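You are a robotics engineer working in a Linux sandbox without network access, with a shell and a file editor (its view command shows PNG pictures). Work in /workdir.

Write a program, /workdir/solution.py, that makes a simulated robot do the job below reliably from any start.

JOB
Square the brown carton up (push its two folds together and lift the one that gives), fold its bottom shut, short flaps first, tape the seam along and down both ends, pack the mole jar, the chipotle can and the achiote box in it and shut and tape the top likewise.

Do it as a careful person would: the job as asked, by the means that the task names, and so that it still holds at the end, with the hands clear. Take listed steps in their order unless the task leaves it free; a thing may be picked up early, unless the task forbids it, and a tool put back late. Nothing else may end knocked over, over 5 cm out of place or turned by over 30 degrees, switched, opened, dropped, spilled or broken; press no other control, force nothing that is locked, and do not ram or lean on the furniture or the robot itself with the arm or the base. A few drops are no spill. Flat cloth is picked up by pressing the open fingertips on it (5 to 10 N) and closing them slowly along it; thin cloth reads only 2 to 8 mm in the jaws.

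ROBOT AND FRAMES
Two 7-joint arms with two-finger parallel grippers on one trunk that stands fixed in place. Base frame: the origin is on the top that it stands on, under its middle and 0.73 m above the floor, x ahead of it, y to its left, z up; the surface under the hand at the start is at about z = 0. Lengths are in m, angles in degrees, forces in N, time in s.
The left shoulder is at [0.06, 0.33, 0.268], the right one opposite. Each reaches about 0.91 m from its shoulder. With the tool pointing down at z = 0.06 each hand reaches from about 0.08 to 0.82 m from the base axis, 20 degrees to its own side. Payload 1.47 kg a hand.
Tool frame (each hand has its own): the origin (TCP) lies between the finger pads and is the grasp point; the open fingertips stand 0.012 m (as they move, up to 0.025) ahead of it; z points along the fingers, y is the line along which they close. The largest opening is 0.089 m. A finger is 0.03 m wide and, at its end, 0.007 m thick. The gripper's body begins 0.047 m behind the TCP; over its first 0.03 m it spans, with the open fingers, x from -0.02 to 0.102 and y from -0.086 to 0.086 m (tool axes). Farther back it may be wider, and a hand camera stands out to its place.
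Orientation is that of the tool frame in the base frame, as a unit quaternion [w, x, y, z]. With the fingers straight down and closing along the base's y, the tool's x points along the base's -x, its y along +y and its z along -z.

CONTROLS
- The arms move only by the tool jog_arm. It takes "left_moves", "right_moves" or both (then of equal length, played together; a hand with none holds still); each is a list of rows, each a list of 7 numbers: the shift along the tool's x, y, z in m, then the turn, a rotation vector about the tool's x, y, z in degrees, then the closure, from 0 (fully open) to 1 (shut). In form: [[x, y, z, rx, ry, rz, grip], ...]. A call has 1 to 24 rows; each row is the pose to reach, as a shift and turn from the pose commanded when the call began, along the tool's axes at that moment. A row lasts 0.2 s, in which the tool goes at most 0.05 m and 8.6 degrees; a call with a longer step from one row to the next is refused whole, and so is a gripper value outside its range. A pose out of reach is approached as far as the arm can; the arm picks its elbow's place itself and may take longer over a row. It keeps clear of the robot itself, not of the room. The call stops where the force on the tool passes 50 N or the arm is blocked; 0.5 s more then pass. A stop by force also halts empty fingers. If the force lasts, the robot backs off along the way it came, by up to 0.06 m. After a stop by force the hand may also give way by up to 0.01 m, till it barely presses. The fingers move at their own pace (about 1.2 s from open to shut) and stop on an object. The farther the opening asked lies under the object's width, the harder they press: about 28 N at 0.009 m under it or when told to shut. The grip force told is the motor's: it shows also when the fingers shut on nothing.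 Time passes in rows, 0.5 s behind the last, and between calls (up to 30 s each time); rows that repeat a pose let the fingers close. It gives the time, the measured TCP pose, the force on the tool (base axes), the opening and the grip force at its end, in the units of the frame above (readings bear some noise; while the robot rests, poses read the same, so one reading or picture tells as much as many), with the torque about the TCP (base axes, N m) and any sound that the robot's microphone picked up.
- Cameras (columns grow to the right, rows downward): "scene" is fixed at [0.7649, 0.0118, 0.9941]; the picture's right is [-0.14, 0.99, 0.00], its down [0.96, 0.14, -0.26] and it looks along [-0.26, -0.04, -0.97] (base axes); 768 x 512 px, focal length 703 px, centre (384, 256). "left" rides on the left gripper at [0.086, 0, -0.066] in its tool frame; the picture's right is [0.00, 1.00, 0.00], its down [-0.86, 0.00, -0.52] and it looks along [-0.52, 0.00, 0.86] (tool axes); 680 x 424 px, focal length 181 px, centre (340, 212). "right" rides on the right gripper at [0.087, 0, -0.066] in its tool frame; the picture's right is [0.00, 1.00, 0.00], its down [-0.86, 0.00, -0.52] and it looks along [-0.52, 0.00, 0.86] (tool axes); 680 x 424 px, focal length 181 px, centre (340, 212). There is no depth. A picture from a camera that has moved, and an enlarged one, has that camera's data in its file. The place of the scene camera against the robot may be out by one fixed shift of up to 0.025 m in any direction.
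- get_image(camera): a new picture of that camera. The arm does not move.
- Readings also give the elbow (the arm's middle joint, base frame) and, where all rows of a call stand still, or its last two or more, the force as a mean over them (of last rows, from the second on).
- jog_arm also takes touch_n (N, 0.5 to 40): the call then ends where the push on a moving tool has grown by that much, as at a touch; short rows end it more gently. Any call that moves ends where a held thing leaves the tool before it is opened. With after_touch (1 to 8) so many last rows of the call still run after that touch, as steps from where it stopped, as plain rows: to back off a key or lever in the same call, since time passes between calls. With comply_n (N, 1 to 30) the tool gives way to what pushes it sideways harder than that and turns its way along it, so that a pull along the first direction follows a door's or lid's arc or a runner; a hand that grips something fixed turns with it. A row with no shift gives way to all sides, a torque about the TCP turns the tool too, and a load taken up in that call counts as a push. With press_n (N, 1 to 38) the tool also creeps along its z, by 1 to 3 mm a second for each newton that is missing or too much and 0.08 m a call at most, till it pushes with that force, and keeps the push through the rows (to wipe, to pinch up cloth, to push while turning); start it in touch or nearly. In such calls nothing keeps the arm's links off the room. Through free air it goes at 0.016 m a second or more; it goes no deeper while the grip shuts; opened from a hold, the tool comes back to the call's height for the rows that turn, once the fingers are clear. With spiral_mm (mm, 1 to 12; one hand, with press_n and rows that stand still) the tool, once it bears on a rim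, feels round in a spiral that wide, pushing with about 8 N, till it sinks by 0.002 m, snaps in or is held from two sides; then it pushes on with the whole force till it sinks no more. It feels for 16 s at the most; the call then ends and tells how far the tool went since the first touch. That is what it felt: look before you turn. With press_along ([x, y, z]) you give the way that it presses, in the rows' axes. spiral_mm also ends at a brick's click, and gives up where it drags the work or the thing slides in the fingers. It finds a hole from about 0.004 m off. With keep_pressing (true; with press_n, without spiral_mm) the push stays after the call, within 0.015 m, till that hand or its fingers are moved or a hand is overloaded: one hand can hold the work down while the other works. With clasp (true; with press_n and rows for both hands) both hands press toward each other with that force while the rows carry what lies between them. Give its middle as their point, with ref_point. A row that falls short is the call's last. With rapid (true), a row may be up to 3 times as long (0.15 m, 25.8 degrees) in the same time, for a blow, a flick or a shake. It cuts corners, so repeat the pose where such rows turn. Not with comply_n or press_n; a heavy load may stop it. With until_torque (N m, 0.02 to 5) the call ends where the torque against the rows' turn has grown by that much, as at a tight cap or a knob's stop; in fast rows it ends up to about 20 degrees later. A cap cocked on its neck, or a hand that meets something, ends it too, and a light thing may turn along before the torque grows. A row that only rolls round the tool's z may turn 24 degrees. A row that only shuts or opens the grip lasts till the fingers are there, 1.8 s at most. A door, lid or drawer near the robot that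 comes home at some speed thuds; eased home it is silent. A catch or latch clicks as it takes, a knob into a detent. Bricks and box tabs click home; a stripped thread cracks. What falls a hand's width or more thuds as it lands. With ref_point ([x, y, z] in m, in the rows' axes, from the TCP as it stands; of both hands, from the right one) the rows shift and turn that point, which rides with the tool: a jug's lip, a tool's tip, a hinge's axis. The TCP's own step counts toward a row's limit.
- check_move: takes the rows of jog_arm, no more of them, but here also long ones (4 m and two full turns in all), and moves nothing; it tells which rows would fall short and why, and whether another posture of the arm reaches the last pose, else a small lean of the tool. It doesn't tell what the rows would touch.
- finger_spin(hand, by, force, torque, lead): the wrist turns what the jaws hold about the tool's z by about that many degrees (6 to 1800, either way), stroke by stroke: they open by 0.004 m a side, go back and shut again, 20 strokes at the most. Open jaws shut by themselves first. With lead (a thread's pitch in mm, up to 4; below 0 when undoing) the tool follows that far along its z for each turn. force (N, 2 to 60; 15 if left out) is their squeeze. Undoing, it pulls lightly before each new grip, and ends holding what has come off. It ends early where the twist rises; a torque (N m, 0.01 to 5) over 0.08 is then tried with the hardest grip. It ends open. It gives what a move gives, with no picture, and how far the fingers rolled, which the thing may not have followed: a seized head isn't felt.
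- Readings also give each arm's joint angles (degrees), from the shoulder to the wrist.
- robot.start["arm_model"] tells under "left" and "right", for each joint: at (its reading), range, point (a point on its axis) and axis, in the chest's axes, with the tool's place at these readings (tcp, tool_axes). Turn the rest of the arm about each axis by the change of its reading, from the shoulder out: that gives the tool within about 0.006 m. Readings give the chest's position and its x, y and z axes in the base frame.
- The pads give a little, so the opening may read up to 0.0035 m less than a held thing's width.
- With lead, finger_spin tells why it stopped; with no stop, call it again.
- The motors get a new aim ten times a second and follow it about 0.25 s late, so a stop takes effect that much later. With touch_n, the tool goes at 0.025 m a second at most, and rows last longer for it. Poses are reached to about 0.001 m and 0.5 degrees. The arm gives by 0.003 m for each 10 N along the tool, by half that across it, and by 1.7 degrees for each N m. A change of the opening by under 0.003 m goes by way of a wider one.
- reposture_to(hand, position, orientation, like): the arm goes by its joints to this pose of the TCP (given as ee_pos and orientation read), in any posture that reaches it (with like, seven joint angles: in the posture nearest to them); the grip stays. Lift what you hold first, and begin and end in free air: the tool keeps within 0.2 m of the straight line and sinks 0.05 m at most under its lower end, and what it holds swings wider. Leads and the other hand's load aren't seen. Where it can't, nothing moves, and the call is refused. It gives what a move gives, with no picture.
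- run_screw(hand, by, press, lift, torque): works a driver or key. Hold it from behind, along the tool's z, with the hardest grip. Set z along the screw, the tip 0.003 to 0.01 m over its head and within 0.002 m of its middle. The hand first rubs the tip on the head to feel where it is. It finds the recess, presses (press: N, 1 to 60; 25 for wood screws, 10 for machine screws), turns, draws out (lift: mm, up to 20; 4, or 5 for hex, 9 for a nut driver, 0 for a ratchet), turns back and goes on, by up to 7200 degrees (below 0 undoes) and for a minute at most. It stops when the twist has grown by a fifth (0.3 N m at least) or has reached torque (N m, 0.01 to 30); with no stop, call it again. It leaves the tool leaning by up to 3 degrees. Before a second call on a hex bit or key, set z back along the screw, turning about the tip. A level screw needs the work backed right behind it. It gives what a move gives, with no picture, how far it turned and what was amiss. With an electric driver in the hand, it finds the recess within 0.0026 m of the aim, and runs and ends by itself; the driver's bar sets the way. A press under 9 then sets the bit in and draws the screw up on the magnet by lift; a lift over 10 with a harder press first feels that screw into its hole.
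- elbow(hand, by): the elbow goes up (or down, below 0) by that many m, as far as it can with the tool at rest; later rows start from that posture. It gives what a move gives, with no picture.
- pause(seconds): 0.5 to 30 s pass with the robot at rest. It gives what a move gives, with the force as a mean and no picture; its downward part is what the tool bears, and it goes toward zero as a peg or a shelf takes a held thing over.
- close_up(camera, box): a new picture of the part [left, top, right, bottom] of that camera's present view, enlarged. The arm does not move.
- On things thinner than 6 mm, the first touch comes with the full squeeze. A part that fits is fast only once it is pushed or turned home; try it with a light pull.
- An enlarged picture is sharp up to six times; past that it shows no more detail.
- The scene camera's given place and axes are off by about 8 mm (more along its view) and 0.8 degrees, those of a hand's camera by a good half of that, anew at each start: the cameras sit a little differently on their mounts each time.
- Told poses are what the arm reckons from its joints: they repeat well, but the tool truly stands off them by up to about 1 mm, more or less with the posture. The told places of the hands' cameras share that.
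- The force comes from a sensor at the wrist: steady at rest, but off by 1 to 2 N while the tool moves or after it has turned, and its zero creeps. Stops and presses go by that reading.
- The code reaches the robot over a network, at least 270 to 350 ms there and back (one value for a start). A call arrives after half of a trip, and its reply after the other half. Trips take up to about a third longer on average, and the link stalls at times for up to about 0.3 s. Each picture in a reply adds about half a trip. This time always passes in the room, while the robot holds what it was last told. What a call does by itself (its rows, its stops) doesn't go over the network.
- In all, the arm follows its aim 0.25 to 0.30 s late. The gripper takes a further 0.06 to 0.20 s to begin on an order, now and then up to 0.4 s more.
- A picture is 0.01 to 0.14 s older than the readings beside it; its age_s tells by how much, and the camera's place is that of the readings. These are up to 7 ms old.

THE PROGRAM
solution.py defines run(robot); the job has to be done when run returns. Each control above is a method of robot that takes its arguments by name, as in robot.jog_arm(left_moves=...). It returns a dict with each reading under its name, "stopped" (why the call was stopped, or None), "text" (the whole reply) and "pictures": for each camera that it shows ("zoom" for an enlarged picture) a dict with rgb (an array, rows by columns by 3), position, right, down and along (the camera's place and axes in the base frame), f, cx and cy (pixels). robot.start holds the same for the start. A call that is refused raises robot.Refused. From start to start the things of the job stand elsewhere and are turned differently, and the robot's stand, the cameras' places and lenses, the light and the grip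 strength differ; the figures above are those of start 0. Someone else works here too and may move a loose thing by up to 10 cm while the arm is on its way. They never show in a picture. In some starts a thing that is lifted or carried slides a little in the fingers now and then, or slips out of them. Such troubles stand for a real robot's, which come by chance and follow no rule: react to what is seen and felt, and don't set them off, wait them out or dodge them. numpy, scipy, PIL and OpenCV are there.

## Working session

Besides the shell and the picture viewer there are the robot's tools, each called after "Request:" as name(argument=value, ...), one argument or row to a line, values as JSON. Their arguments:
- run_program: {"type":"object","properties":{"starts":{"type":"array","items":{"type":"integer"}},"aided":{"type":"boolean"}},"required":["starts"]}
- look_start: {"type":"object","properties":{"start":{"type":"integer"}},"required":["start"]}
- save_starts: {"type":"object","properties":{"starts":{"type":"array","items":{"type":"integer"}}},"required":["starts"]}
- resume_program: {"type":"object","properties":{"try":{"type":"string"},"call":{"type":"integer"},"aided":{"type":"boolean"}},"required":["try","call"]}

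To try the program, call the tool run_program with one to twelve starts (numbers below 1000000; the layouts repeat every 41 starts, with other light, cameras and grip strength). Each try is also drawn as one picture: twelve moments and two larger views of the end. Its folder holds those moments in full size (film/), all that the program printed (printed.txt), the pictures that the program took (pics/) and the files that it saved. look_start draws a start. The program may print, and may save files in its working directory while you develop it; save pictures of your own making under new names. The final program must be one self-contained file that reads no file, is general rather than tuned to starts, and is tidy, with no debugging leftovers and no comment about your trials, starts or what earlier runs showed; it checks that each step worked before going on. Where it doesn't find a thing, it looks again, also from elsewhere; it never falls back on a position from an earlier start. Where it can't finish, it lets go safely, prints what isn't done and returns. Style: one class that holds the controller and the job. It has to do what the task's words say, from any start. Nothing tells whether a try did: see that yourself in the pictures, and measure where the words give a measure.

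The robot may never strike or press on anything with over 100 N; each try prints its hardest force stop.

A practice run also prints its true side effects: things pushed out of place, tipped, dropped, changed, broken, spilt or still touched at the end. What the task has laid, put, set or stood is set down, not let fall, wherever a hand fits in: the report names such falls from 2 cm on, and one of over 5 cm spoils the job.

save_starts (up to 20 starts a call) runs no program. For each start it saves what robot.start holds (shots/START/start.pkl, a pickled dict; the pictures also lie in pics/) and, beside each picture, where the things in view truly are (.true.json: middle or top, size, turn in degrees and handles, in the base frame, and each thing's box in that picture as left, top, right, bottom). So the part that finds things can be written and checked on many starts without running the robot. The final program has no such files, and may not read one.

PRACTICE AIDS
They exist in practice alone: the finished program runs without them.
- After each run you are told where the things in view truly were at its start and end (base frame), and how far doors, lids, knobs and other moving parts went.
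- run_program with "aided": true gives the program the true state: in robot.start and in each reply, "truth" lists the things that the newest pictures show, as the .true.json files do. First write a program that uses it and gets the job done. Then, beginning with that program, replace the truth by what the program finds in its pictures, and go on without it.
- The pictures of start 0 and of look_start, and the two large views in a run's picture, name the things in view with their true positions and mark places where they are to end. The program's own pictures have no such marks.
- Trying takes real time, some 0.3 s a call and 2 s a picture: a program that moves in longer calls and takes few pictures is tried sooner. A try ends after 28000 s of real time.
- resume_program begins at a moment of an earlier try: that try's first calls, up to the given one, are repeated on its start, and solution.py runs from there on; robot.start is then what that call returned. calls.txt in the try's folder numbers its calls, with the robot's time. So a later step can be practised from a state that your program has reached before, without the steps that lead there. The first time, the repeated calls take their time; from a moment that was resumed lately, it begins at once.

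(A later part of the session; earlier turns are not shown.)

```bash
cd /workdir; sed -n 301,600p src/e_job.py
```

```text
    def short_flap_way(self, start, end, radius, pose, roll):
        middle, along, across = axes_of(pose, left=True)

        def step(angle, off=0.0, rise=0.0):
            edge, lean = 0.015 if angle > 75 else -0.015, np.interp(angle, (0, 65), (2, 15))
            out = END - CARD / 2 - (radius - edge) * sin(angle) + (CARD / 2 + off) * cos(angle)
            up = self.deck() - 0.006 + (radius - edge) * cos(angle) + (CARD / 2 + off) * sin(angle) + rise
            point = middle + sin(roll) * (0.1 * across + 0.006 * UP) + up * UP
            return {h: poke(point + SIDE[h] * out * along, SIDE[h] * along, lean, 1.0, rot(along, -roll), edge) for h in HANDS}

        return [step(start, 0.022, 0.05), step(start, 0.018), *map(step, np.linspace(start, end, 11)), step(110), step(90), step(80, 0, 0.1)]

    def bend_short_flaps(self, start, end, radius, seconds):
        """Takes both short flaps from one angle to another with the fingertips, holds them there and lets go."""
        steps = self.approach("carton", partial(self.short_flap_way, start, end, radius), (0, 12, 24))[0]
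        self.come_down(steps[1], 6)
        bent = self.move(steps[2:-3], step=0.006, touch_n=14)
        self.call("pause", seconds=seconds if bent else 0.5)
        pushes = {h: self.force(h) for h in HANDS}
        self.show("shorts")  # DEV
        if not bent:
            raise Trouble("something is in the way of a short flap")
        self.move(steps[-3:], step=0.015)
        self.call("pause", seconds=0.5)
        self.show("shorts %.1f %.1f" % tuple(norm(pushes[h] - self.force(h)) for h in HANDS))  # DEV
        if min(norm(pushes[h] - self.force(h)) for h in HANDS) < 0.8:
            raise Trouble("a hand has missed its short flap")
        self.form = "low trough" if self.upright else "tall trough"

    def fold_short_flaps(self):
        """Folds the short flaps in, then creases them so far that they spring back to level."""
        if "trough" not in self.form:
            self.bend_short_flaps(0, 115, 0.062, 1)
        self.bend_short_flaps(65, 150, 0.076, 15)

    def hold_pose(self, pose, rise=0.0, opened=1.0):
        """The left hand with a finger on each long flap or, before it has opened, with both on the far one."""
        middle, along, across = axes_of(pose, left=True)
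        point = middle + 0.05 * along + 0.03 * (1 - opened) * across + (self.deck() + rise) * UP
        return poke(point, along, 42, 1 - 0.7 * opened, edge=0.015)

    def long_flap_way(self, pose, _=None):
        middle, along, across = axes_of(pose, left=True)

        def step(angle, off=0.0, rise=0.0):
            off += CARD / 2 + 0.007 * cos(angle)
            radius = np.interp(angle, (30, 90), (0.064, 0.057))
            out, up = FLANK - CARD / 2 - radius * sin(angle) + off * cos(angle), radius * cos(angle) + off * sin(angle) + rise
            return {h: poke(middle + s * along + SIDE[h] * out * across + (self.deck() - CARD / 2 + up) * UP, SIDE[h] * along, 42, edge=0.015)
                    for h, s in zip(HANDS, (0.05, -0.004))}

        return [step(0, 0.03, 0.05), step(0, 0.022)] + [step(a, -0.004 * sin(a)) for a in range(0, 91, 10)]

    def fold_long_flaps(self):
        """Bends both long flaps in and leaves the left hand holding them down."""
        steps = self.approach("carton", self.long_flap_way)[0]
        pose = self.pose["carton"]
        self.come_down(steps[1])
        if not self.move(steps[2:], step=0.008, touch_n=18):
            self.show("jam")  # DEV
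            self.move(steps[4::-1], step=0.015)
            self.bend_short_flaps(65, 155, 0.076, 30)
            raise Trouble("the long flaps catch on the short ones")
        self.show("longs")  # DEV
        self.form = "low" if self.upright else "tall"
        self.note("carton", pose)
        along = axes_of(pose, left=True)[1]
        for opened in (0.25, 0.5, 0.75, 1):
            place, R, grip = self.hold_pose(pose, 0.003 * opened - 0.001, opened)
            self.go("left", (place, rot(along, 5) @ R, grip))
        self.go("left", self.hold_pose(pose, -0.007), step=0.002, turn=2)
        self.holding_down = True
        self.shift("right", 0.02 * UP, step=0.005)
        self.shift("right", 0.04 * UP - 0.03 * along)
        if not 4 < self.force("left")[2] < 25:
            self.let_go()
            raise Trouble("the left hand does not hold the long flaps down")
        self.show("held")  # DEV

    def hold_down(self):
        self.approach("carton", lambda pose, _: [{"left": self.hold_pose(pose, rise)} for rise in (0.08, 0)])
        self.come_down({"left": self.hold_pose(self.pose["carton"], 0.012)}, 5)
        if self.go("left", self.hold_pose(self.pose["carton"], -0.01), step=0.004, touch_n=5):
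            raise Trouble("the left hand has missed the carton")
        self.go("left", self.hold_pose(self.pose["carton"], -0.007), step=0.003)
        self.holding_down = True

    def let_go(self):
        along = axes_of(self.pose["carton"], left=True)[1]
        self.holding_down = False
        self.go("left", moved(self.aim["left"], 0.025 * UP), moved(self.aim["left"], 0.08 * UP + 0.1 * along + 0.05 * X + 0.05 * Y))

    # -------------------------------------------------------------- taping

    def gun_grasp(self, pose, tilt):
        place = placed(as_it_lies(vec(GUN_GRIP - 0.02 * (self.lie == "upside down"), 0, 0.029), self.lie), pose) + 0.008 * UP
        return [(place, frame(-UP, -axes_of(pose)[1]) @ rot(Y, -tilt), 0.35)]

    @staticmethod
    def somersault(pose, _=None):
        """The way of a hand that takes the gun by its handle's end, swings it through below and lays it on its other side."""
        track = ((-0.03, 0, 0.027, 0, 0), (0.02, 0, 0.32, 0, 0), (0.05, -0.008, 0.33, 60, 12), (0.05, -0.008, 0.29, 60, 12),
                 *((0.29 * cos(a) - 0.03 - a / 2500, 0.06 * cos(a) - 0.03, 0.29 * sin(a) + 0.037 * cos(a), 8 + 0.85 * a, 12)
                   for a in (60, 45, 30, 15, 0)))
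        return [(placed(vec(*place), pose), rot(UP, turn) @ frame(-UP, -axes_of(pose)[1]) @ rot(Y, lean), 0.35) for *place, lean, turn in track]

    def fetch_gun(self):
        """Moves the fallen gun to where there is room to work with it."""
        spots = [vec(x, self.home["tape gun"][0][1] + y, 180) for x in (0.58, 0.63, 0.68) for y in (0, -0.04, 0.04)]
        spot = self.choose(lambda pose: [{"right": w} for w in self.somersault(pose)], spots, ("tape gun", "table"))[0]
        self.gun_tilt = self.take("right", "tape gun", self.gun_grasp, (*GUN_TILTS, -24, 10))
        self.shift("right", 0.06 * UP, step=0.012)
        self.set_down("right", spot, self.gun_grasp(spot, self.gun_tilt)[0])

    def right_the_gun(self):
        """Looks how the fallen gun lies, draws it into reach and turns it the right way up."""
        def push(pose, lean):
            return [{"right": poke(placed(vec(HUB[0], y, z), pose), X, lean)} for y, z in ((0.07, 0.17), (0.06, 0.085), (-0.03, 0.085))]

        def draw_in(pose, option):
            top = placed(as_it_lies(HUB + 0.029 * UP, self.lie), pose) + 0.029 * UP
            by = (placed(HUB, self.home["tape gun"][0]) - top) * (1, 1, 0)
            return [poke(top + s * unit(by), rot(UP, option[0]) @ X, option[1], 0.45, edge=-0.015) for s in (0, min(norm(by), 0.18))]

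        def grasp(tilt):
            return [{"right": w} for w in self.gun_grasp(self.pose["tape gun"], tilt)]

        for _ in range(6):
            self.stand_back()
            self.find("tape gun")
            self.fence()
            if self.lie == "on edge":
                steps = self.approach("tape gun", push, (0, -20), ("scene", "right"))[0]
                self.come_down(steps[1])
                self.move(steps[2:], step=0.005, touch_n=6)
                self.shift("right", 0.08 * UP)
            elif (norm(placed(HUB, self.pose["tape gun"]) - placed(HUB, self.home["tape gun"][0])) > 0.04
                  and self.choose(grasp, GUN_TILTS, ("tape gun", "table"))[1] < 0.2):
                self.slide("tape gun", draw_in, list(product((0, 40, -40), (0, -15, -30))), 11)
            elif self.lie == "upside down":
                self.fetch_gun()
                self.take("right", "tape gun", self.somersault)
                self.go("right", *(moved(w, 0, 1.0) for w in self.somersault(self.pose["tape gun"])), step=0.015, turn=5)
                self.release("right", vec(*placed(0.22 * X, self.pose["tape gun"])[:2], 12), 0.35)
            else:
                return
        raise Trouble("the tape gun does not lie the right way up")

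    def on_gun(self, point):
        """Where a point of the held gun is."""
        place, axes = self.measured("right")
        return place + axes @ rot(Y, self.gun_tilt) @ point

    def handle_width(self):
        """How wide the gun's red handle looks to the hand that holds it; this changes if it tilts in the fingers."""
        picture = self.robot.get_image(camera="right")["pictures"]["right"]
        view = View(picture, self.cameras["right"], np.zeros((0, 3)), np.zeros(0))
        u, v = view.project(self.on_gun(vec(0.07, 0, -0.009)))[0].astype(int)
        return (view.colour("red")[v - 15:v + 15, u - 80:u + 80] > 0).sum(1).mean()

    def take_gun(self):
        """Lifts the gun off the table and tells how wide its handle looks."""
        if "tape gun" in self.home:
            self.right_the_gun()
        self.gun_tilt = self.take("right", "tape gun", self.gun_grasp, GUN_TILTS)
        gripped = self.handle_width()
        self.shift("right", 0.08 * UP, step=0.012)
        return gripped

    def bring_gun(self):
        """Brings the gun to the start of a strip, and looks how it then lies in the fingers."""
        gripped = self.take_gun()
        self.reach(self.strip_way(self.pose["carton"]))
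        tilt = 43 * (self.handle_width() / max(gripped, 1) - 1.015)
        print("handle %.1f" % tilt)  # DEV
        if abs(tilt) > 8:
            raise Trouble("the tape gun has slid in the fingers")
        self.gun_tilt += tilt

    def roller_at(self, along_seam, height, pose=None):
        """The right hand with the gun upright and its roller at this place over the carton's middle line."""
        middle, along, across = axes_of(self.pose["carton"] if pose is None else pose, left=True)
        R = rot(across, 8) @ frame(across, UP)
        return middle + along_seam * along + (self.deck() + height) * UP - R @ ROLLER, R @ rot(Y, -self.gun_tilt), 1.0

    def strip_way(self, pose, _=None):
        wall, low = -END - ROLLER_RADIUS, -0.05 if self.upright else -0.056
        track = (wall - 0.04, low), (wall - 0.011, low), (wall, 0.02), (0.035, 0.012), (0.045, 0.055), (wall - 0.045, 0.05)
        return [{"right": self.roller_at(*w, pose)} for w in track]

    def roll(self, by, press, newtons, rest, give, most):
        """Presses the roller on the carton and rolls it on, as long as the carton is not pushed away."""
        if not self.press("right", press, newtons, rest, give, most):
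            raise Trouble("the roller does not bear on the carton")
        self.shift("right", by, step=0.0045)
        print("roll", (self.force("right") - rest).round(1), len(self.sounds))  # DEV
        if (rest - self.force("right")) @ unit(by) > 4:
            self.shift("right", -0.01 * unit(by) - 0.01 * press)
            raise Trouble("the roller has caught on something")

    def lay_strip(self):
        """Rolls tape up the carton's right end and along the seam to past its middle, and draws the gun off."""
        (middle, along, _), steps = axes_of(self.pose["carton"], left=True), self.strip_way(self.pose["carton"])
        self.move(steps[:1])
        self.call("pause", seconds=0.5)
        rest, self.sounds = self.force("right"), []
        self.move(steps[1:2], step=0.015)
        for most in (0.04, 0.006):
            self.roll((0.0195 if self.upright else 0.0225) * UP, along, 5.1, rest, 0.002, most)
        self.press("right", along, 5.1, rest, 0.002, 0.006)
        wall = (self.on_gun(ROLLER) - middle) @ along
        print("wall", wall + END + ROLLER_RADIUS)  # DEV
        self.go("right", self.roller_at(wall - 0.006, -0.008), self.roller_at(wall, 0.026), self.roller_at(wall + 0.028, 0.024), step=0.008)
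        self.roll(0.04 * along, -UP, 7, rest, 0.0006, 0.035)
        if "rip" not in self.sounds:
            raise Trouble("no tape comes off the roll")
        self.let_go()
        for _ in range(2):
            self.roll(0.05 * along, -UP, 7, rest, 0.0006, 0.01)
        self.new_strip = True
        self.move(steps[-2:] + steps[:1], step=0.02)

    def face_the_end(self):
        """Takes the right hand to where its camera sees the carton's right end and its seam."""
        def way(roll):
            middle, along, _ = axes_of(self.pose["carton"], left=True)
            return [{"right": poke(middle - (END + 0.03) * along + (self.deck() + 0.05) * UP, -along, 12, 0.0, rot(along, -roll))}]

        self.reach(way(self.choose(way, ROLLS, ("carton",))[0]))

    def check_strip(self):
        """Looks whether the tape's colour shows all along the strip, on both sides of the seam."""
        self.face_the_end()
        views = self.find("carton")
        middle, along, across = axes_of(self.pose["carton"], left=True)
        wall = [middle - END * along + (self.deck() - down) * UP for down in (0.05, 0.032, 0.012)]
        top = [middle + s * along + self.deck() * UP for s in np.arange(-0.112, 0.015, 0.02)]
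        points, shows = np.array(wall + top)[:, None, None] + vec((-0.012, -0.042), (0.012, 0.042))[..., None] * across, 0
        for view in views:
            tones = np.mean([view.sample(points + d * across) for d in (-0.003, 0, 0.003)], 0)
            contrast = np.nan_to_num(np.abs(tones[:, :, 0] - tones[:, :, 1])[..., :2].sum(-1))
            contrast[:len(wall)] *= (view.place - middle) @ along < -END - 0.03
            shows = np.maximum(shows, contrast)
        print("tape", np.int32(100 * shows.min(1)))  # DEV
        self.new_strip = False
        if shows.min() < 0.09:
            raise Trouble("the tape has not stuck all along")

    def tape_half(self):
        if not self.new_strip:
            if self.holding_down:
                self.face_the_end()
                self.find("carton")
            else:
                self.hold_down()
            self.bring_gun()
            self.lay_strip()
        if "tape gun" in self.home:
            if not self.held:
                self.take_gun()
            self.put_back("right")
        self.check_strip()
        self.taped_at = self.pose["carton"][2]

    def face_the_gun(self):
        self.set_for(TAPING, (self.strip_way, [None]), (self.long_flap_way, [None]), (partial(self.short_flap_way, 0, 150, 0.07), (0, 12, 24)))

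    def turn_round(self):
        self.set_for(TAPING, (self.strip_way, [None]), near=self.taped_at - 180)
```

```bash
cd /workdir; cat dev/harness.py; ./go.sh 0 99; wc -l solution.py; cat dev/exp_drop.py
```

```text
import sys, pickle, os, time, traceback
sys.path.insert(0, '/workdir/dev'); sys.path.insert(0, '/workdir')
from lib import Log, proj, V, lookat, readlog
np.set_printoptions(precision=3, suppress=True, linewidth=160)
say = print; _out = []
def print(*a, **k):
    if not _out: _out.append(open('out.txt', 'w'))
    say(*a, **k, file=_out[0], flush=True)
class Dev(Packer):
    """Packer with logging, state snapshots (for resume) and truth helpers."""
    def __init__(s, robot, state=None):
        r = Log(robot); r.start = dict(robot.start); s.aided = 'truth' in r.start
        if 'left_ee_pos' not in r.start: r.start = dict(r.pause(seconds=0.5))
        r.start.setdefault('arm_model', pickle.load(open('/workdir/shots/0/start.pkl', 'rb'))['arm_model'])
        Packer.__init__(s, r); s.T = {}
        if state:
            d = pickle.load(open('/workdir/runs/%s/state_%s.pkl' % state, 'rb')); r.n += d.pop('n'); d.pop('aided'); s.__dict__.update(d)
             s.free = s.things['room'][0][0][1] + .1, s.things['room'][1][0][1] - .5
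    def mark(s, name, text=''):
        d = {k: v for k, v in s.__dict__.items() if k not in ('robot', 'reply', 'arm')}; d['n'] = s.robot.n; d['_reply'] = {k: v for k, v in s.reply.items() if k != 'pictures'}
        pickle.dump(d, open('state_%s.pkl' % name, 'wb')); print('==', name, text, 'call', s.robot.n, 't=%.0f' % s.reply['time'])
    def look(s, cameras=("scene", "left", "right")):
        R = {c: s.robot.get_image(camera=c) for c in cameras}
        s.T = {t['name'].replace('brown carton ', ''): t for r in R.values() for t in r.get('truth', [])}
        pickle.dump((s.cameras, s.pose, s.form, [np.concatenate(p) for p in zip(*(s.standing(h) for h in HANDS))], list(cameras), s.T, {c: R[c]['pictures'][c] for c in R}), open('look_%d.pkl' % s.robot.n, 'wb'))
        return s.views({c: R[c]['pictures'][c] for c in R})
    def report(s, name, pose, mark):
        T = s.T; t = None
        if name == 'carton':
            for a, b, k in (('right wall', 'left wall', 0), ('back wall', 'front wall', 90)):
                if a in T and b in T: t = V(*np.add(T[a]['centre'], T[b]['centre'])[:2] / 2, heading(np.subtract(T[a]['centre'], T[b]['centre'])) + k)
            if t is None and 'inside' in T:
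                i = T['inside']
                if s.form == 'flat': t = V(*(i['top'] + rot(UP, i['yaw'] - 90) @ V(-.045, .085, 0))[:2], i['yaw'])
                elif 'lying' not in s.form: t = V(*i['top'][:2], i['yaw'])
        elif name == 'tape gun' and 'red tape gun' in T: g = T['red tape gun']; t = V(*g['handles'][0][:2], g['yaw'])
        elif name in T: t = V(*T[name]['centre'][:2], T[name]['yaw'] if 'box' in name else pose[2])
        print(' see', name.split()[-1], '%.3f %.3f %.0f' % tuple(pose[:3]), *np.round(pose[3:]), 'q%.2f' % mark, '' if t is None else 'err %.0f %.0f %.1f' % (*(1e3 * (pose[:2] - t[:2])), wrap(pose[2] - t[2], 180)))
    def show(s, tag=''):
        T = {t['name'].replace('brown carton ', ''): t for t in s.robot.get_image(camera='scene').get('truth', [])} if s.aided else {}
        w = [t['now'] if 'back' not in n else round(180 - t['now'], 1) for n, t in T.items() if 'wall' in n]
        print(' ', tag, *w[:1], ' '.join('%s%s=%.0f' % (n[0].upper(), n.split()[1][0], t['now']) for n, t in sorted(T.items()) if 'flap' in n and abs(t['now']) > 1.5), 'F', s.force('left').round(1), s.force('right').round(1))
    def peek(s, cam, P, half):
        c = s.robot.get_image(camera=cam)['pictures'][cam]
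        u = proj(c, P); r = half * c['f'] / ((np.array(P) - c['position']) @ c['along'])
        box = [max(0, int(u[0] - 1.6 * r)), max(0, int(u[1] - r)), min(int(2 * c['cx']), int(u[0] + 1.6 * r)), min(int(2 * c['cy']), int(u[1] + r))]
        try: return s.robot.close_up(camera=cam, box=box)
        except s.robot.Refused as e: print('peek', box, e)
    def begin(s, k, text):
        if s.span[0] <= k <= s.span[1] + 1: s.step = k; s.mark(k, text)
        return s.span[0] <= k <= s.span[1]
    def trouble(s, text, e):
        where = '>'.join(x.name for x in traceback.extract_tb(e.__traceback__)[2:]); print('TROUBLE', s.robot.n, where); say('[%d] call %d: %s (%s)' % (s.step, s.robot.n, str(e)[:70], where[-50:]))
    def play(s, first=0, last=99):
        s.span = first, last
        if first == 0: pickle.dump(s.robot.start, open('start.pkl', 'wb'))
        s.do_job(); say('last step', s.step)
1802 solution.py
def gun(s):
    for cam in ('scene','right','left'):
        for t in s.robot.get_image(camera=cam).get('truth',[]):
            if 'gun' in t['name']: return t
def tell(s,tag):
    g=gun(s); p,R=s.measured('right')
    if not g: return say(tag,'unseen')
    say(tag,s.robot.n,'tilt',g['tilt'],'yaw',g['yaw'],'h',g['handles'][0]); print(tag,g['tilt'],g['yaw'],g['handles'][0])
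    return g
def run(robot):
    s=Dev(robot,STATE); s.step=STATE[1]
    wall=-END-ROLLER_RADIUS; W=[(wall-.03,.04),(wall-.011,-.03),(wall,.026),(-.1,.08),(wall-.08,.06)]
    for k in ORDER:
        for s.failures in (1,2,3):
            if s.attempt('take',s.take_gun): break
            s.attempt('back off',s.back_off)
        else: return tell(s,'lost')
        w=W[k]; s.go('right',s.roller_at(wall-.03,w[1]),s.roller_at(*w))
        del s.held['right']; s.note('tape gun',s.pose['tape gun']); s.grip('right',.6); s.call('pause',seconds=1); s.shift('right',-.05*s.aim['right'][1][:,2]); s.call('pause',seconds=2)
        g=tell(s,'drop %.2f %.2f:'%w)
        if g and g['centre'][2]<0: breakTraceback (most recent call last):
  File "/workdir/build.py", line 9, in <module>
    compile(src,'solution.py','exec')
    ~~~~~~~^^^^^^^^^^^^^^^^^^^^^^^^^^
  File "solution.py", line 1761
    s.free = s.things['room'][0][0][1] + .1, s.things['room'][1][0][1] - .5
IndentationError: unexpected indent
```

```bash
cd /workdir; python3 - <<'E'
s=open('dev/harness.py').read()
s=s.replace("\n             s.free = s.things['room']","\n            s.free = s.things['room']")
open('dev/harness.py','w').write(s)
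s=open('dev/exp_drop.py').read().replace('s.take_gun','s.bring_gun'); open('dev/exp_drop.py','w').write(s)
E
./go.sh 0 99; wc -l solution.py; cat dev/dry.py | head -80
```

```text
1802 solution.py
"""Dry run of all steps in the kinematic mock: python3 dev/dry.py START [first last]; sensor checks are ignored."""
import os; os.environ['OMP_NUM_THREADS']=os.environ['OPENBLAS_NUM_THREADS']='1'
import sys,glob,re,time,os,pickle,traceback,numpy as np
sys.path.insert(0,'/workdir/dev'); sys.path.insert(0,'/workdir')
from mock import Mock
np.set_printoptions(precision=3, suppress=True, linewidth=160)
def load():
    src=''
    for f in sorted(glob.glob('/workdir/src/*.py')):
        s=open(f).read()
        if os.path.basename(f)[0]>='e':
            s=s.replace('raise Trouble(','(')
            s=''.join(l for l in s.splitlines(True) if '# DEV' not in l or 'DRY' in l)
        src+=s
    ns={}; f='/tmp/dry_src_%d.py'%(os.getpid()%50); open(f,'w').write(src); exec(compile(src,f,'exec'),ns); return ns
def true(ns,s):
    import tab
    vec,rot,UP=ns['vec'],ns['rot'],ns['UP']; T=tab.truth(s); o={}
    i=T['brown carton inside']; o['carton']=vec(*(i['top']+rot(UP,i['yaw']-90)@vec(-.045,.085,0))[:2],i['yaw'])
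    t=T['carton leaflet']; o['leaflet']=vec(*(t['centre']+rot(UP,t['yaw']-90)@vec(.096,0,0))[:2],t['yaw']-90)
    if 'red tape gun' in T: g=T['red tape gun']; o['tape gun']=vec(*(g['centre']+rot(UP,g['yaw'])@vec(-.092,-.017,0))[:2],g['yaw'])
    if 'aluminum tray' in T: g=T['aluminum tray']; o['tray']=vec(*g['centre'][:2],g['yaw']+90)
    for n in ns['GOODS']:
        if n in T: o[n]=vec(*T[n]['centre'][:2],T[n]['yaw'])
    o.setdefault('tape gun',vec(*{30:(.812,-.444,186),16:(.71,-.364,185),18:(.688,-.432,170),7:(.713,-.509,161),8:(.649,-.47,160),4:(.636,-.414,196),5:(.676,-.427,157)}.get(s,(o['carton'][0]+.08,-.46,180))))
    j,c,b=ns['GOODS']; o.setdefault(c,o.get('tray',vec(.4,.3,0)))
    if j not in o: o[j]=2*o[c]-o[b]
    if b not in o: o[b]=vec(*(2*o[c]-o[j])[:2],o['tray'][2]+90)
    return o
def make(start):
    ns=load()
    class Dry(ns['Packer']):
        def report(s,*a): pass
        def show(s,*a): pass
        def survey(s):
            if os.environ.get('SEE'): return ns['Packer'].survey(s)
            for n,p in true(ns,start).items(): s.note(n,p)
            s.fence((.09,.02)); s.table_end=s.pose['carton'][0]+.04; s.stand_back()
        def find(s,name,cameras=None): return []
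        def press(s,*a,**k): return True
        def check_strip(s,*a,**k): s.new_strip=False
        def seen_inside(s,name): return np.zeros(3)
        def check_held(s): pass
        def handle_width(s): return 70.
        def squeeze(s): s.sq=getattr(s,'sq',0)+5; return s.sq
        def force(s,h): return np.array([0,0,10.*s.holding_down*(h=='left')])
        def width(s,h): return 0
    d=Dry(Mock(ns,start)); return ns,d
def one(a):
    import io,contextlib
    start,last=a; ns,d=make(start); T=time.process_time(); out=''
    for k,(text,f) in enumerate(d.steps()[:last+1]):
        buf=io.StringIO(); bad=False
        with contextlib.redirect_stdout(buf):
            try: f()
            except ns['Trouble'] as e: print('TROUBLE',e,[x.name for x in traceback.extract_tb(e.__traceback__)][1:]); bad=True
        if buf.getvalue(): out+='\n   [%d] '%k+buf.getvalue().strip().replace('\n','; ')
        if k in (3,7,14,18): out+=' (%.2f %.2f %.0f)'%tuple(d.pose['carton']%(9,9,180)-(0,9*(d.pose['carton'][1]<0),0))
        if bad: break
    return re.sub(r'(?<=\d)\.(?=[ \]])','',re.sub(r'(?<=\S) +',' ','%d: cpu %.0f'%(start,time.process_time()-T)+out))
if __name__=='__main__':
    from multiprocessing import Pool
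    last=int(sys.argv[2]) if len(sys.argv)>2 else 99
    starts=range(41) if sys.argv[1]=='all' else [int(a) for a in sys.argv[1].split(',')]
    for o in Pool(2).imap(one,[(s,last) for s in starts]): print(o,flush=True)
```

```bash
cd /workdir; cat > /tmp/g.py <<'E'
import sys; sys.path.insert(0,'/workdir/dev')
from dry import *
for start in map(int,sys.argv[1].split(',')):
    ns,d=make(start); P=ns['Packer']; old=P.glide
    def glide(self,hand,path):
        if hand=='right':
            moved,between,UP=ns['moved'],ns['between'],ns['UP']
            now, goal, other = self.aim[hand], path[0], self.standing('left')
            high = [moved(w, (max(now[0][2], goal[0][2]) - w[0][2]) * UP) for w in (now, *between(now, goal, 2))]
            print(start,len(path),[(round(self.hand_gap(hand, lead, avoid=other),3), round(self.follow(hand, self.joints(hand)[None], lead + path, other)[0][0],2)) for lead in ([now, goal], [now, high[1], goal], [now, *high, goal])])
            self.explain(hand,self.follow(hand, self.joints(hand)[None], [now,goal] + path, other)[1][0])
        return old(self,hand,path)
    P.glide=glide
    for k,(t,f) in enumerate(d.steps()[:9]): f()
E
python3 /tmp/g.py 0,12,31 2>&1 | tail -50
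```

```text
0 6 [(np.float64(0.021), np.float64(-0.77)), (np.float64(0.021), np.float64(-2.86)), (np.float64(0.021), np.float64(0.05))]
right room gap -0.033 ball 7 slack 15 haste 23 [ 78. -40. -75. 166.  10. -57. -34.]
no glide right
0 2 [(np.float64(0.021), np.float64(-0.01)), (np.float64(0.021), np.float64(0.3)), (np.float64(0.021), np.float64(-2.68))]
right room gap 0.005 ball 8 slack 16 haste 34 [  1.  -4. -15. 165. -20. -61.  14.]
0 6 [(np.float64(0.019), np.float64(0.64)), (np.float64(0.019), np.float64(0.46)), (np.float64(0.019), np.float64(0.33))]
right leaflet gap 0.051 ball 1 slack 19 haste 26 [  14.  -30.    8.  148.  156.   31. -147.]
0 2 [(np.float64(0.019), np.float64(0.68)), (np.float64(0.019), np.float64(0.59)), (np.float64(0.019), np.float64(0.59))]
right leaflet gap 0.051 ball 1 slack 38 haste 26 [   9.   -3.  -20.  138.  125.   60. -137.]
12 6 [(np.float64(0.021), np.float64(0.01)), (np.float64(0.021), np.float64(-2.89)), (np.float64(0.021), np.float64(-3.18))]
right leaflet gap 0.064 ball 1 slack 3 haste 37 [ -24.  -35.   50.  141.  172.   29. -138.]
no glide right
12 2 [(np.float64(0.021), np.float64(-4.78)), (np.float64(0.021), np.float64(-5.37)), (np.float64(0.021), np.float64(-4.55))]
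right leaflet gap -0.038 ball 4 slack -21 haste 53 [ -12.   86.  -38.    9. -141.  -89.  175.]
no glide right
12 6 [(np.float64(0.021), np.float64(0.03)), (np.float64(0.021), np.float64(-2.85)), (np.float64(0.021), np.float64(-3.15))]
right leaflet gap 0.062 ball 1 slack 4 haste 38 [ -25.  -36.   51.  141.  171.   29. -137.]
no glide right
12 2 [(np.float64(0.021), np.float64(-4.76)), (np.float64(0.021), np.float64(-5.01)), (np.float64(0.021), np.float64(-4.53))]
right leaflet gap -0.039 ball 4 slack -21 haste 57 [ -12.   86.  -40.    9. -140.  -89.  175.]
no glide right
31 6 [(np.float64(0.021), np.float64(-4.64)), (np.float64(0.021), np.float64(-2.95)), (np.float64(0.021), np.float64(-0.81))]
right room gap -0.019 ball 9 slack 0 haste 54 [ -13.  -24.   20.  153.  175.   41. -165.]
no glide right
31 2 [(np.float64(0.021), np.float64(-3.6)), (np.float64(0.021), np.float64(-4.11)), (np.float64(0.021), np.float64(-5.56))]
right leaflet gap 0.031 ball 3 slack -26 haste 74 [ -13.   86.  -14.    4. -166.  -91.  166.]
no glide right
31 6 [(np.float64(0.021), np.float64(-4.07)), (np.float64(0.021), np.float64(-4.48)), (np.float64(0.021), np.float64(-4.57))]
right room gap 0.046 ball 10 slack 0 haste 35 [ -15.  -33.   35.  144.  175.   26. -153.]
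no glide right
31 2 [(np.float64(0.021), np.float64(-3.49)), (np.float64(0.021), np.float64(-4.44)), (np.float64(0.021), np.float64(-5.84))]
right leaflet gap 0.030 ball 3 slack -29 haste 68 [ -13.   87.  -14.    1. -166.  -92.  166.]
no glide right
```

```bash
cd /workdir; cat dev/mock.py; cat tab.py | head -30; python3 - <<'E'
import tab
for s in range(41):
    T=tab.truth(s); t=[v for k,v in T.items() if 'timer' in k]; g=T.get('red tape gun'); i=T['brown carton inside']
    print(s, 'edge %.2f'%(t[0]['centre'][0]+.37) if t else None, g and (g['centre'][:2],g['yaw']), i['top'][:2])
E
```

```text
"""Kinematic stand-in for the robot (no contacts). python3 dev/mock.py START [run call]"""
import sys,pickle,runpy,os,numpy as np
sys.path.insert(0,'/workdir/dev'); sys.path.insert(0,'/workdir')
from scipy.spatial.transform import Rotation as Rot
import lib
class Mock:
    class Refused(Exception): pass
    def __init__(s,ns,start,reply=None):
        s.start=pickle.load(open(f'/workdir/shots/{start}/start.pkl','rb')); s.ns=ns
        if reply: s.start.update({k:v for k,v in reply.items() if k!='truth'})
        H=('left','right'); s.arm={h:ns['Arm'](s.start['arm_model'][h],np.array([0,0,.268])) for h in H}
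        s.q={h:np.array([s.start[h+'_joint angles']]) for h in H}; s.g={h:0 for h in H}; s.t=0
        s.cmd={h:[x[0] for x in s.arm[h].pose(s.q[h])] for h in H}; s.start.update(s.rep())
    def rep(s,stopped=None):
        o=dict(stopped=stopped,text='',time=s.t,pictures=s.start['pictures'])
        for h in s.q:
            p,R=s.arm[h].pose(s.q[h]); o[h+'_ee_pos']=p[0].tolist(); o[h+'_orientation']=np.roll(Rot.from_matrix(R[0]).as_quat(),1).tolist()
            o[h+'_joint angles']=s.q[h][0].tolist(); o[h+'_wrist_force']=[0,0,0.]; o[h+'_torque']=[0,0,0.]; o[h+'_gripper_width']=.0888*(1-s.g[h]); o[h+'_gripper_force']=0
        return o
    def jog_arm(s,**k):
        for h in s.q:
            p0,R0=s.cmd[h]
            for r in k.get(h+'_moves',[]):
                p=p0+R0@r[:3]; R=R0@Rot.from_rotvec(r[3:6],degrees=True).as_matrix()
                s.q[h]=s.arm[h].solve(s.q[h],p,R,6)[0]; s.cmd[h]=p,R; s.g[h]=r[6]
        s.t+=1; return s.rep()
    def reposture_to(s,hand,position,orientation,like):
        s.q[hand]=np.array([like]); s.cmd[hand]=[x[0] for x in s.arm[hand].pose(s.q[hand])]; return s.rep()
    def pause(s,**k): return s.rep()
    get_image=close_up=pause
if __name__=='__main__':
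    os.makedirs('/tmp/mock',exist_ok=True); os.chdir('/tmp/mock')
    ns=runpy.run_path('/workdir/solution.py'); rep=None
    if len(sys.argv)>2: rep=pickle.load(open('/workdir/runs/%s/state_%s.pkl'%tuple(sys.argv[2:4]),'rb'))['_reply']
    ns['run'](Mock(ns,int(sys.argv[1]),rep))
import json,pickle,numpy as np,glob
def truth(s):
    T={}
    for f in glob.glob(f'/workdir/shots/{s}/pics/*.true.json'):
        for t in json.load(open(f))['things']:
            if t['name'] not in T or len(t)>len(T[t['name']]): T[t['name']]=t
    return T
if __name__=='__main__':
  names={}
  for s in range(41):
    for n in truth(s): names.setdefault(n,[]).append(s)
  for n,v in names.items(): print(n,len(v))
  for s in (2,5,17): 
    print(s)
    for n,t in truth(s).items(): print('  ',{k:v for k,v in t.items() if k!='box'})
0 None ([0.494, -0.458], 170.0) [0.571, -0.202]
1 None ([0.523, -0.396], 171.0) [0.584, -0.143]
2 None None [0.585, -0.178]
3 None ([0.487, -0.376], 176.0) [0.536, -0.086]
4 edge 0.78 None [0.569, -0.19]
5 edge 0.78 None [0.602, -0.104]
6 None ([0.614, -0.431], 174.0) [0.693, -0.157]
7 None None [0.619, -0.206]
8 None None [0.613, -0.049]
9 None None [0.603, -0.244]
10 None ([0.528, -0.441], -175.0) [0.554, -0.214]
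11 edge 0.83 ([0.64, -0.454], -174.0) [0.647, -0.206]
12 edge 0.83 ([0.619, -0.48], 159.0) [0.685, -0.178]
13 None ([0.597, -0.47], -172.0) [0.644, -0.178]
14 None ([0.511, -0.465], -180.0) [0.575, -0.21]
15 edge 0.73 ([0.521, -0.508], -160.0) [0.588, -0.184]
16 edge 0.83 None [0.633, -0.122]
17 edge 0.23 ([0.701, 0.025], -130.0) [0.543, 0.254]
18 edge 0.78 None [0.629, -0.101]
19 None ([0.505, -0.492], 177.0) [0.524, -0.249]
20 None None [0.588, -0.063]
21 edge 0.83 None [0.664, -0.146]
22 None ([0.511, -0.465], -180.0) [0.598, -0.222]
23 edge 0.83 None [0.671, -0.23]
24 None ([0.542, -0.442], 175.0) [0.622, -0.215]
25 edge 0.78 None [0.638, -0.136]
26 None ([0.601, -0.48], -166.0) [0.653, -0.239]
27 None ([0.511, -0.415], -180.0) [0.575, -0.16]
28 edge 0.73 None [0.606, -0.167]
29 edge 0.83 None [0.691, -0.168]
30 edge 0.93 None [0.735, -0.2]
31 edge 0.83 None [0.673, -0.137]
32 edge 0.78 None [0.606, -0.12]
33 edge 0.83 ([0.612, -0.472], 171.0) [0.654, -0.244]
34 edge 0.83 None [0.677, -0.191]
35 None ([0.498, -0.512], 153.0) [0.589, -0.195]
36 edge 0.78 ([0.586, -0.429], -175.0) [0.627, -0.167]
37 edge 0.73 None [0.567, -0.114]
38 None ([0.621, -0.495], 166.0) [0.659, -0.213]
39 edge 0.83 None [0.701, -0.127]
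40 None ([0.511, -0.415], -180.0) [0.575, -0.16]
```

```bash
cd /workdir; cat > dev/gunpath.py <<'E'
"""Where the held gun's hub goes in dry runs: beyond its home x, and how high."""
import sys; sys.path.insert(0,'/workdir/dev')
from dry import *
import io,contextlib
def one(start):
    ns,d=make(start); m=d.robot; rec=[]; out=''
    hub=np.array([-.084,.026,.008])
    def wrap(f):
        def g(*a,**k):
            q0=m.q['right'][0].copy(); r=f(*a,**k)
            if 'right' in d.held:
                p,R=m.arm['right'].pose(np.linspace(q0,m.q['right'][0],8)); rec.append(p+R@hub)
            return r
        return g
    m.jog_arm=wrap(m.jog_arm); m.reposture_to=wrap(m.reposture_to)
    for k,(t,f) in enumerate(d.steps()):
        with contextlib.redirect_stdout(io.StringIO()):
            try: f()
            except ns['Trouble'] as e: out+=' TROUBLE %s'%e; break
        if k==0: edge=d.pose['tape gun'][0]+.12; out+='edge %.2f'%edge
        if rec:
            P=np.vstack(rec); rec.clear(); out+=' | %.0f: x-edge %.2f z %.2f len %.1f'%(d.pose['carton'][2]%180,P[:,0].max()-edge,P[:,2].max(),np.linalg.norm(np.diff(P,axis=0),axis=1).sum())
    return '%d %s'%(start,out)
if __name__=='__main__':
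    from multiprocessing import Pool
    for o in Pool(2).imap(one,[int(a) for a in sys.argv[1].split(',')]): print(o,flush=True)
E
time python3 dev/gunpath.py 0,1,3,5,8,12,16,21,24,30,31,36
```

```text
0 edge 0.71 | 95: x-edge -0.12 z 0.31 len 1.3 | 123: x-edge -0.07 z 0.31 len 1.3 | 123: x-edge -0.08 z 0.28 len 1.5 | 123: x-edge -0.07 z 0.36 len 1.6
1 edge 0.74 | 115: x-edge -0.08 z 0.31 len 1.5 | 115: x-edge -0.08 z 0.31 len 1.5 | 115: x-edge -0.02 z 0.38 len 2.0 | 115: x-edge -0.02 z 0.40 len 1.8
3 edge 0.70 | 95: x-edge -0.11 z 0.45 len 1.7 | 95: x-edge -0.11 z 0.45 len 1.7 | 115: x-edge 0.04 z 0.24 len 1.8 | 115: x-edge 0.02 z 0.54 len 2.3
5 edge 0.80 | 115: x-edge -0.11 z 0.31 len 1.6 | 115: x-edge -0.11 z 0.31 len 1.6 | 115: x-edge -0.02 z 0.54 len 2.0 | 115: x-edge -0.01 z 0.32 len 1.9
8 edge 0.77 | 115: x-edge -0.08 z 0.31 len 1.6 | 115: x-edge -0.08 z 0.31 len 1.5 | 115: x-edge 0.02 z 0.63 len 2.2 | 115: x-edge 0.04 z 0.71 len 2.6
12 edge 0.83 | 115: x-edge -0.11 z 0.33 len 1.9 | 115: x-edge -0.12 z 0.31 len 1.7 | 123: x-edge -0.02 z 0.33 len 2.0 | 123: x-edge -0.02 z 0.54 len 2.2
16 edge 0.83 | 95: x-edge -0.18 z 0.31 len 1.3 | 95: x-edge -0.18 z 0.31 len 1.3 | 115: x-edge -0.00 z 0.53 len 2.4 | 115: x-edge -0.05 z 0.24 len 1.8
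21 edge 0.81 | 95: x-edge -0.16 z 0.31 len 1.3 | 95: x-edge -0.15 z 0.31 len 1.5 | 115: x-edge 0.00 z 0.40 len 2.2 | 115: x-edge -0.03 z 0.34 len 2.0
24 edge 0.76 | 115: x-edge -0.09 z 0.31 len 1.5 | 115: x-edge -0.09 z 0.31 len 1.5 | 115: x-edge -0.03 z 0.53 len 2.0 | 115: x-edge 0.02 z 0.64 len 2.8
30 edge 0.93 | 106: x-edge -0.17 z 0.46 len 2.0 | 123: x-edge -0.13 z 0.32 len 1.3 | 115: x-edge -0.08 z 0.28 len 1.8 | 115: x-edge -0.02 z 0.40 len 1.8
31 edge 0.81 | 95: x-edge -0.15 z 0.33 len 1.5 | 106: x-edge -0.13 z 0.33 len 1.8 | 115: x-edge -0.03 z 0.53 len 2.2 | 115: x-edge -0.00 z 0.24 len 1.7
36 edge 0.80 | 115: x-edge -0.06 z 0.31 len 1.5 | 115: x-edge -0.06 z 0.31 len 1.5 | 115: x-edge 0.06 z 0.38 len 1.9 | 115: x-edge 0.04 z 0.53 len 2.4
real	4m3.496s
user	7m47.874s
sys	0m0.532s
```

```bash
cd /workdir; cat > /tmp/g.py <<'E'
import sys; sys.path.insert(0,'/workdir/dev')
from dry import *
import io,contextlib,copy
def one(start):
    ns,d=make(start); S={}
    for k,(t,f) in enumerate(d.steps()):
        if k in (6,8,17,19):
            S[k]=copy.deepcopy(({a:v for a,v in d.__dict__.items() if a not in('robot','arm','reply')},d.robot.q,d.robot.g,d.robot.cmd))
        if k==19: break
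        with contextlib.redirect_stdout(io.StringIO()):
            try: f()
            except ns['Trouble'] as e: break
    pickle.dump(S,open('/tmp/drystate_%d.pkl'%start,'wb')); return start
from multiprocessing import Pool
print(Pool(2).map(one,[0,1,3,5,8,12,16,21,24,30,31,36]))
E
time python3 /tmp/g.py
```

```text
[0, 1, 3, 5, 8, 12, 16, 21, 24, 30, 31, 36]
real	4m18.674s
user	7m37.260s
sys	0m0.629s
```

```bash
cd /workdir; mkdir -p dev/drystates; cp /tmp/drystate_*.pkl dev/drystates/; cat > dev/drystate.py <<'E'
import sys; sys.path.insert(0,'/workdir/dev')
from dry import *
def at(start,k):
    ns,d=make(start); S=pickle.load(open('/workdir/dev/drystates/drystate_%d.pkl'%start,'rb'))[k]
    d.__dict__.update(S[0]); d.robot.q,d.robot.g,d.robot.cmd=S[1:]; d.reply=d.robot.rep(); return ns,d
E
cat > /tmp/g.py <<'E'
import sys; sys.path.insert(0,'/workdir/dev')
from drystate import *
for start in (8,31):
  for k in (6,17):
    ns,d=at(start,k); print(start,k,d.pose['carton'],d.pose['tape gun']); arm=d.arm['right']
    g=d.gun_grasp(d.pose['tape gun'],0)[0]
    for name,path in (('grasp',[ns['moved'](g,.09*ns['UP']),g]),('strip',[s['right'] for s in d.strip_way(d.pose['carton'])])):
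        if name=='strip': d.things.pop('tape gun')
        q=arm.postures(path[0][0],path[0][1],d.joints('right'),d.rng,300); m,t=d.follow('right',q,path)
        print(name,path[0][0],'x',path[0][1][:,0],'z',path[0][1][:,2])
        keep=[]
        for i in np.argsort(-m):
            if m[i]>0.1 and all(np.abs(q[i]-q[j]).max()>40 for j in keep): keep.append(i); print('  ',q[i].round(),round(m[i],2))
E
python3 /tmp/g.py
```

```text
8 6 [  0.535  -0.009 115.   ] [  0.649  -0.47  160.   ]
grasp [ 0.607 -0.455  0.127] x [ 0.94  -0.342  0.   ] z [ 0.  0. -1.]
   [ -9.  23.  -4. 103.   2.  53.   6.] 1.0
   [ 33.  36. -55. 102.  34.  60. -15.] 1.0
   [-47.  29.  40. 103. -22.  56.  22.] 0.54
strip [ 0.627 -0.226  0.318] x [ 0.059 -0.126  0.99 ] z [0.906 0.423 0.   ]
   [ 36.  25. -43. 136. -29. -76.  35.] 0.6
   [ -6.  19.   4. 138. -29. -69.  18.] 0.56
   [-42.  25.  45. 140. -27. -63.   2.] 0.5
8 17 [  0.596  -0.01  -65.   ] [  0.649  -0.47  160.   ]
grasp [ 0.607 -0.455  0.127] x [ 0.94  -0.342  0.   ] z [ 0.  0. -1.]
   [ -6.  23.  -7. 103.   4.  53.   5.] 1.0
   [ 34.  37. -57. 102.  36.  61. -16.] 1.0
   [-45.  28.  37. 103. -20.  56.  21.] 0.64
strip [ 0.688 -0.226  0.24 ] x [ 0.049 -0.131  0.99 ] z [0.907 0.421 0.011]
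   [-17.  41.  18. 123. -29. -70.   6.] 0.83
   [ 21.  43. -27. 120. -23. -80.  32.] 0.49
   [ 49.  72. -70. 117.  -7. -88.  72.] 0.14
31 6 [ 0.539 -0.07  95.   ] [  0.685  -0.46  180.   ]
grasp [ 0.64  -0.46   0.127] x [ 1. -0.  0.] z [ 0.  0. -1.]
   [ -5.  30.  -9.  94.   5.  57. -16.] 1.0
   [ 31.  45. -58.  92.  41.  67. -37.] 1.0
   [-40.  34.  35.  93. -22.  59.   1.] 0.9
strip [ 0.552 -0.305  0.318] x [ 0.012 -0.139  0.99 ] z [0.996 0.087 0.   ]
   [ 74.  31. -82. 158. -10. -79.  41.] 0.52
   [-59.  13.  62. 159.  -2. -75.  -3.] 0.52
   [-107.  -27.  100.  158.  -10.  -78.   37.] 0.51
   [ 112.  -20. -106.  159.   -0.  -75.  -11.] 0.26
   [ 30.   7. -31. 159.  -6. -76.  13.] 0.23
   [ -9.   7.  10. 159.  -4. -75.   8.] 0.2
31 17 [  0.585  -0.038 -65.   ] [  0.685  -0.46  180.   ]
grasp [ 0.64  -0.46   0.127] x [ 1. -0.  0.] z [ 0.  0. -1.]
   [ -9.  29.  -4.  94.   2.  57. -14.] 1.0
   [ 24.  39. -48.  92.  32.  63. -32.] 1.0
   [-42.  35.  37.  93. -23.  60.   2.] 0.88
strip [ 0.678 -0.255  0.24 ] x [ 0.049 -0.131  0.99 ] z [0.907 0.421 0.011]
   [-30.  42.  28. 126. -34. -68.   1.] 0.79
   [  9.  40. -17. 123. -29. -80.  27.] 0.48
```

```bash
cd /workdir; cat dev/ed.py; python3 - <<'E'
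import sys; sys.path.insert(0,'dev')
from ed import *
sub('c_motion','''        if free(start, goal):
            return [goal]
        trees''','''        if hand not in self.held and free(start, goal):
            return [goal]
        line = np.linspace(start, goal, 5)
        p, R = arm.pose(line)
        for rise in (0, 0.04, 0.08, 0.13):  # the tool keeps over the straight line, and as low as it can
            places = np.linspace(p[0], p[-1], 5) + rise * vec(0, 0.8, 1, 0.8, 0)[:, None] * UP
            way = arm.solve(line, places, R, 8)[0]
            if np.abs(way - line).max() < 50 and way[:, 3].min() > 35 and all(map(free, way, way[1:])):
                return way[1:]
        trees''')
sub('c_motion','''        pairs = [(i, j) for i in range(len(trees[0])) for j in range(len(trees[1]))]
''','''        pairs = sorted(product(range(len(trees[0])), range(len(trees[1]))), key=max)
''')
E
cat > dev/gunpath.py <<'E'
"""Where the held gun's hub goes in dry runs: beyond its home x, and how high."""
import sys; sys.path.insert(0,'/workdir/dev')
from drystate import *
import io,contextlib
def one(start):
  out=''
  for k in (6,8,17,19):
    ns,d=at(start,k); m=d.robot; rec=[]; n=[0]
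    hub=np.array([-.084,.026,.008])
    def wrap(f):
        def g(*a,**k):
            q0=m.q['right'][0].copy(); r=f(*a,**k)
            if 'right' in d.held:
                p,R=m.arm['right'].pose(np.linspace(q0,m.q['right'][0],8)); rec.append(p+R@hub)
                if os.environ.get('V'): sys.stderr.write('%s %s %s\n'%(f.__name__,rec[-1][-1],m.q['right'][0].round()))
            return r
        return g
    m.jog_arm=wrap(m.jog_arm); m.reposture_to=wrap(m.reposture_to)
    with contextlib.redirect_stdout(io.StringIO()):
        try: d.tape_half()
        except ns['Trouble'] as e: out+=' TROUBLE %s'%e
    edge=d.pose['tape gun'][0]+.12
    P=np.vstack(rec); out+=' | %.0f: x %.2f z %.2f len %.1f n %d'%(d.pose['carton'][2]%180,P[:,0].max()-edge,P[:,2].max(),np.linalg.norm(np.diff(P,axis=0),axis=1).sum(),len(rec))
  return '%d %s'%(start,out)
if __name__=='__main__':
    from multiprocessing import Pool
    for o in Pool(2).imap(one,[int(a) for a in sys.argv[1].split(',')]): print(o,flush=True)
E
time python3 dev/gunpath.py 0,1,3,5,8,12,16,21,24,30,31,36
```

```text
def sub(p,*pairs):
    p='/workdir/src/'+p.replace('.py','')+'.py' if '/' not in p else p; s=open(p).read()
    for a,b in zip(pairs[::2],pairs[1::2]):
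        assert s.count(a)==1,(p,s.count(a),a)
        s=s.replace(a,b)
    open(p,'w').write(s)
def cut(p,a,b,new):
    p='/workdir/src/'+p.replace('.py','')+'.py' if '/' not in p else p; s=open(p).read(); i=s.index(a); j=s.index(b,i) if b else len(s); open(p,'w').write(s[:i]+new+s[j:])
0  | 95: x -0.12 z 0.31 len 1.2 n 20 | 123: x -0.07 z 0.31 len 1.3 n 15 | 123: x -0.08 z 0.28 len 1.5 n 21 | 123: x -0.07 z 0.36 len 1.6 n 21
1  | 115: x -0.11 z 0.31 len 1.2 n 23 | 115: x -0.11 z 0.31 len 1.2 n 23 | 115: x -0.08 z 0.23 len 1.2 n 23 | 115: x -0.08 z 0.23 len 1.2 n 23
3  | 95: x -0.11 z 0.45 len 1.7 n 24 | 95: x -0.11 z 0.45 len 1.7 n 23 | 115: x 0.01 z 0.25 len 1.5 n 25 | 115: x 0.02 z 0.54 len 2.3 n 24
5  | 115: x -0.16 z 0.31 len 1.4 n 25 | 115: x -0.16 z 0.31 len 1.4 n 25 | 115: x -0.04 z 0.54 len 2.0 n 26 | 115: x -0.01 z 0.30 len 1.6 n 25
8  | 115: x -0.13 z 0.31 len 1.2 n 23 | 115: x -0.13 z 0.31 len 1.2 n 23 | 115: x -0.07 z 0.23 len 1.2 n 23 | 115: x -0.07 z 0.23 len 1.2 n 23
12  | 115: x -0.21 z 0.32 len 1.2 n 23 | 115: x -0.21 z 0.31 len 1.1 n 23 | 123: x -0.14 z 0.23 len 1.3 n 23 | 123: x -0.14 z 0.23 len 1.3 n 23
16  | 95: x -0.18 z 0.31 len 1.3 n 15 | 95: x -0.18 z 0.31 len 1.3 n 15 | 115: x -0.17 z 0.23 len 1.2 n 23 | 115: x -0.17 z 0.23 len 1.2 n 23
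21  | 95: x -0.16 z 0.31 len 1.3 n 15 | 95: x -0.17 z 0.31 len 1.4 n 20 | 115: x 0.00 z 0.40 len 2.2 n 24 | 115: x -0.03 z 0.34 len 2.0 n 24
24  | 115: x -0.14 z 0.31 len 1.1 n 23 | 115: x -0.14 z 0.31 len 1.3 n 19 | 115: x -0.10 z 0.23 len 1.1 n 23 | 115: x -0.10 z 0.23 len 1.2 n 24
30  | 106: x -0.17 z 0.46 len 2.0 n 27 | 123: x -0.13 z 0.32 len 1.3 n 15 | 115: x -0.13 z 0.23 len 1.3 n 23 | 115: x -0.13 z 0.23 len 1.3 n 23
31  | 95: x -0.15 z 0.33 len 1.5 n 25 | 106: x -0.13 z 0.33 len 1.8 n 25 | 115: x -0.11 z 0.23 len 1.3 n 23 | 115: x -0.11 z 0.23 len 1.3 n 23
36  | 115: x -0.10 z 0.31 len 1.2 n 23 | 115: x -0.10 z 0.31 len 1.2 n 23 | 115: x -0.06 z 0.23 len 1.3 n 23 | 115: x -0.06 z 0.23 len 1.3 n 23
real	0m15.030s
user	0m27.010s
sys	0m0.393s
```

```bash
cd /workdir; cat > /tmp/g.py <<'E'
import sys; sys.path.insert(0,'/workdir/dev')
from drystate import *
for start,k in ((3,6),(3,19),(5,17),(21,17),(30,6),(0,19)):
    ns,d=at(start,k); P=ns['Packer']; old=P.route
    def route(self,hand,goal,margin=.03):
        r=old(self,hand,goal,margin)
        if hand in self.held: print(start,k,margin,self.joints(hand).round(),goal.round(),len(r))
        return r
    P.route=route; d.tape_half()
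E
python3 /tmp/g.py
```

```text
no glide right
3 6 0.03 [ 33.  12. -37. 124.  10.  46.  -7.] [ 22.   7.  -5. 158.  12. -75.   5.] 2
no glide right
3 6 0.03 [ 26.   8.  -9. 158.  12. -76.   6.] [ 33.  10. -38. 123.   8.  49.  -6.] 2
no glide right
3 19 0.03 [ 30.  12. -35. 125.   9.  46.  -7.] [ 15.  36. -17. 131. -24. -81.  23.] 2
no glide right
3 19 0.03 [ 15.  37. -17. 131. -23. -82.  23.] [ 32.  10. -37. 123.   8.  49.  -6.] 2
no glide right
5 17 0.03 [ 16.  31. -29.  98.  17.  55.   4.] [ -1.  35.   1. 131. -26. -77.  14.] 2
no glide right
5 17 0.03 [ -2.  35.   1. 131. -26. -78.  13.] [ 15.  29. -27.  97.  15.  58.   5.] 4
no glide right
21 17 0.03 [ 14.  37. -34.  91.  23.  59. -26.] [ 10.  36.  -6. 130. -20. -78.  16.] 2
no glide right
21 17 0.03 [ 10.  36.  -6. 130. -20. -78.  16.] [ 14.  35. -34.  90.  22.  62. -25.] 2
no glide right
reach 0.13 right leaflet gap 0.034 ball 13 slack 6 haste 16 [ -61.  -41.   67.  140.  169.   46. -126.]
30 6 0.03 [-11.  54.   2.  56.  -0.  64. -16.] [ -82.   13.   67.  130.  139.   53. -154.] 3
no glide right
30 6 0.03 [ -78.   11.   62.  131.  139.   55. -154.] [ -8.  53.  -3.  54.   5.  67. -18.] 3
no glide right
0 19 0.03 [   2.    9.  -26.  139.  122.   76. -142.] [  2.  12. -17. 119.   5.  50.  -7.] 3
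```

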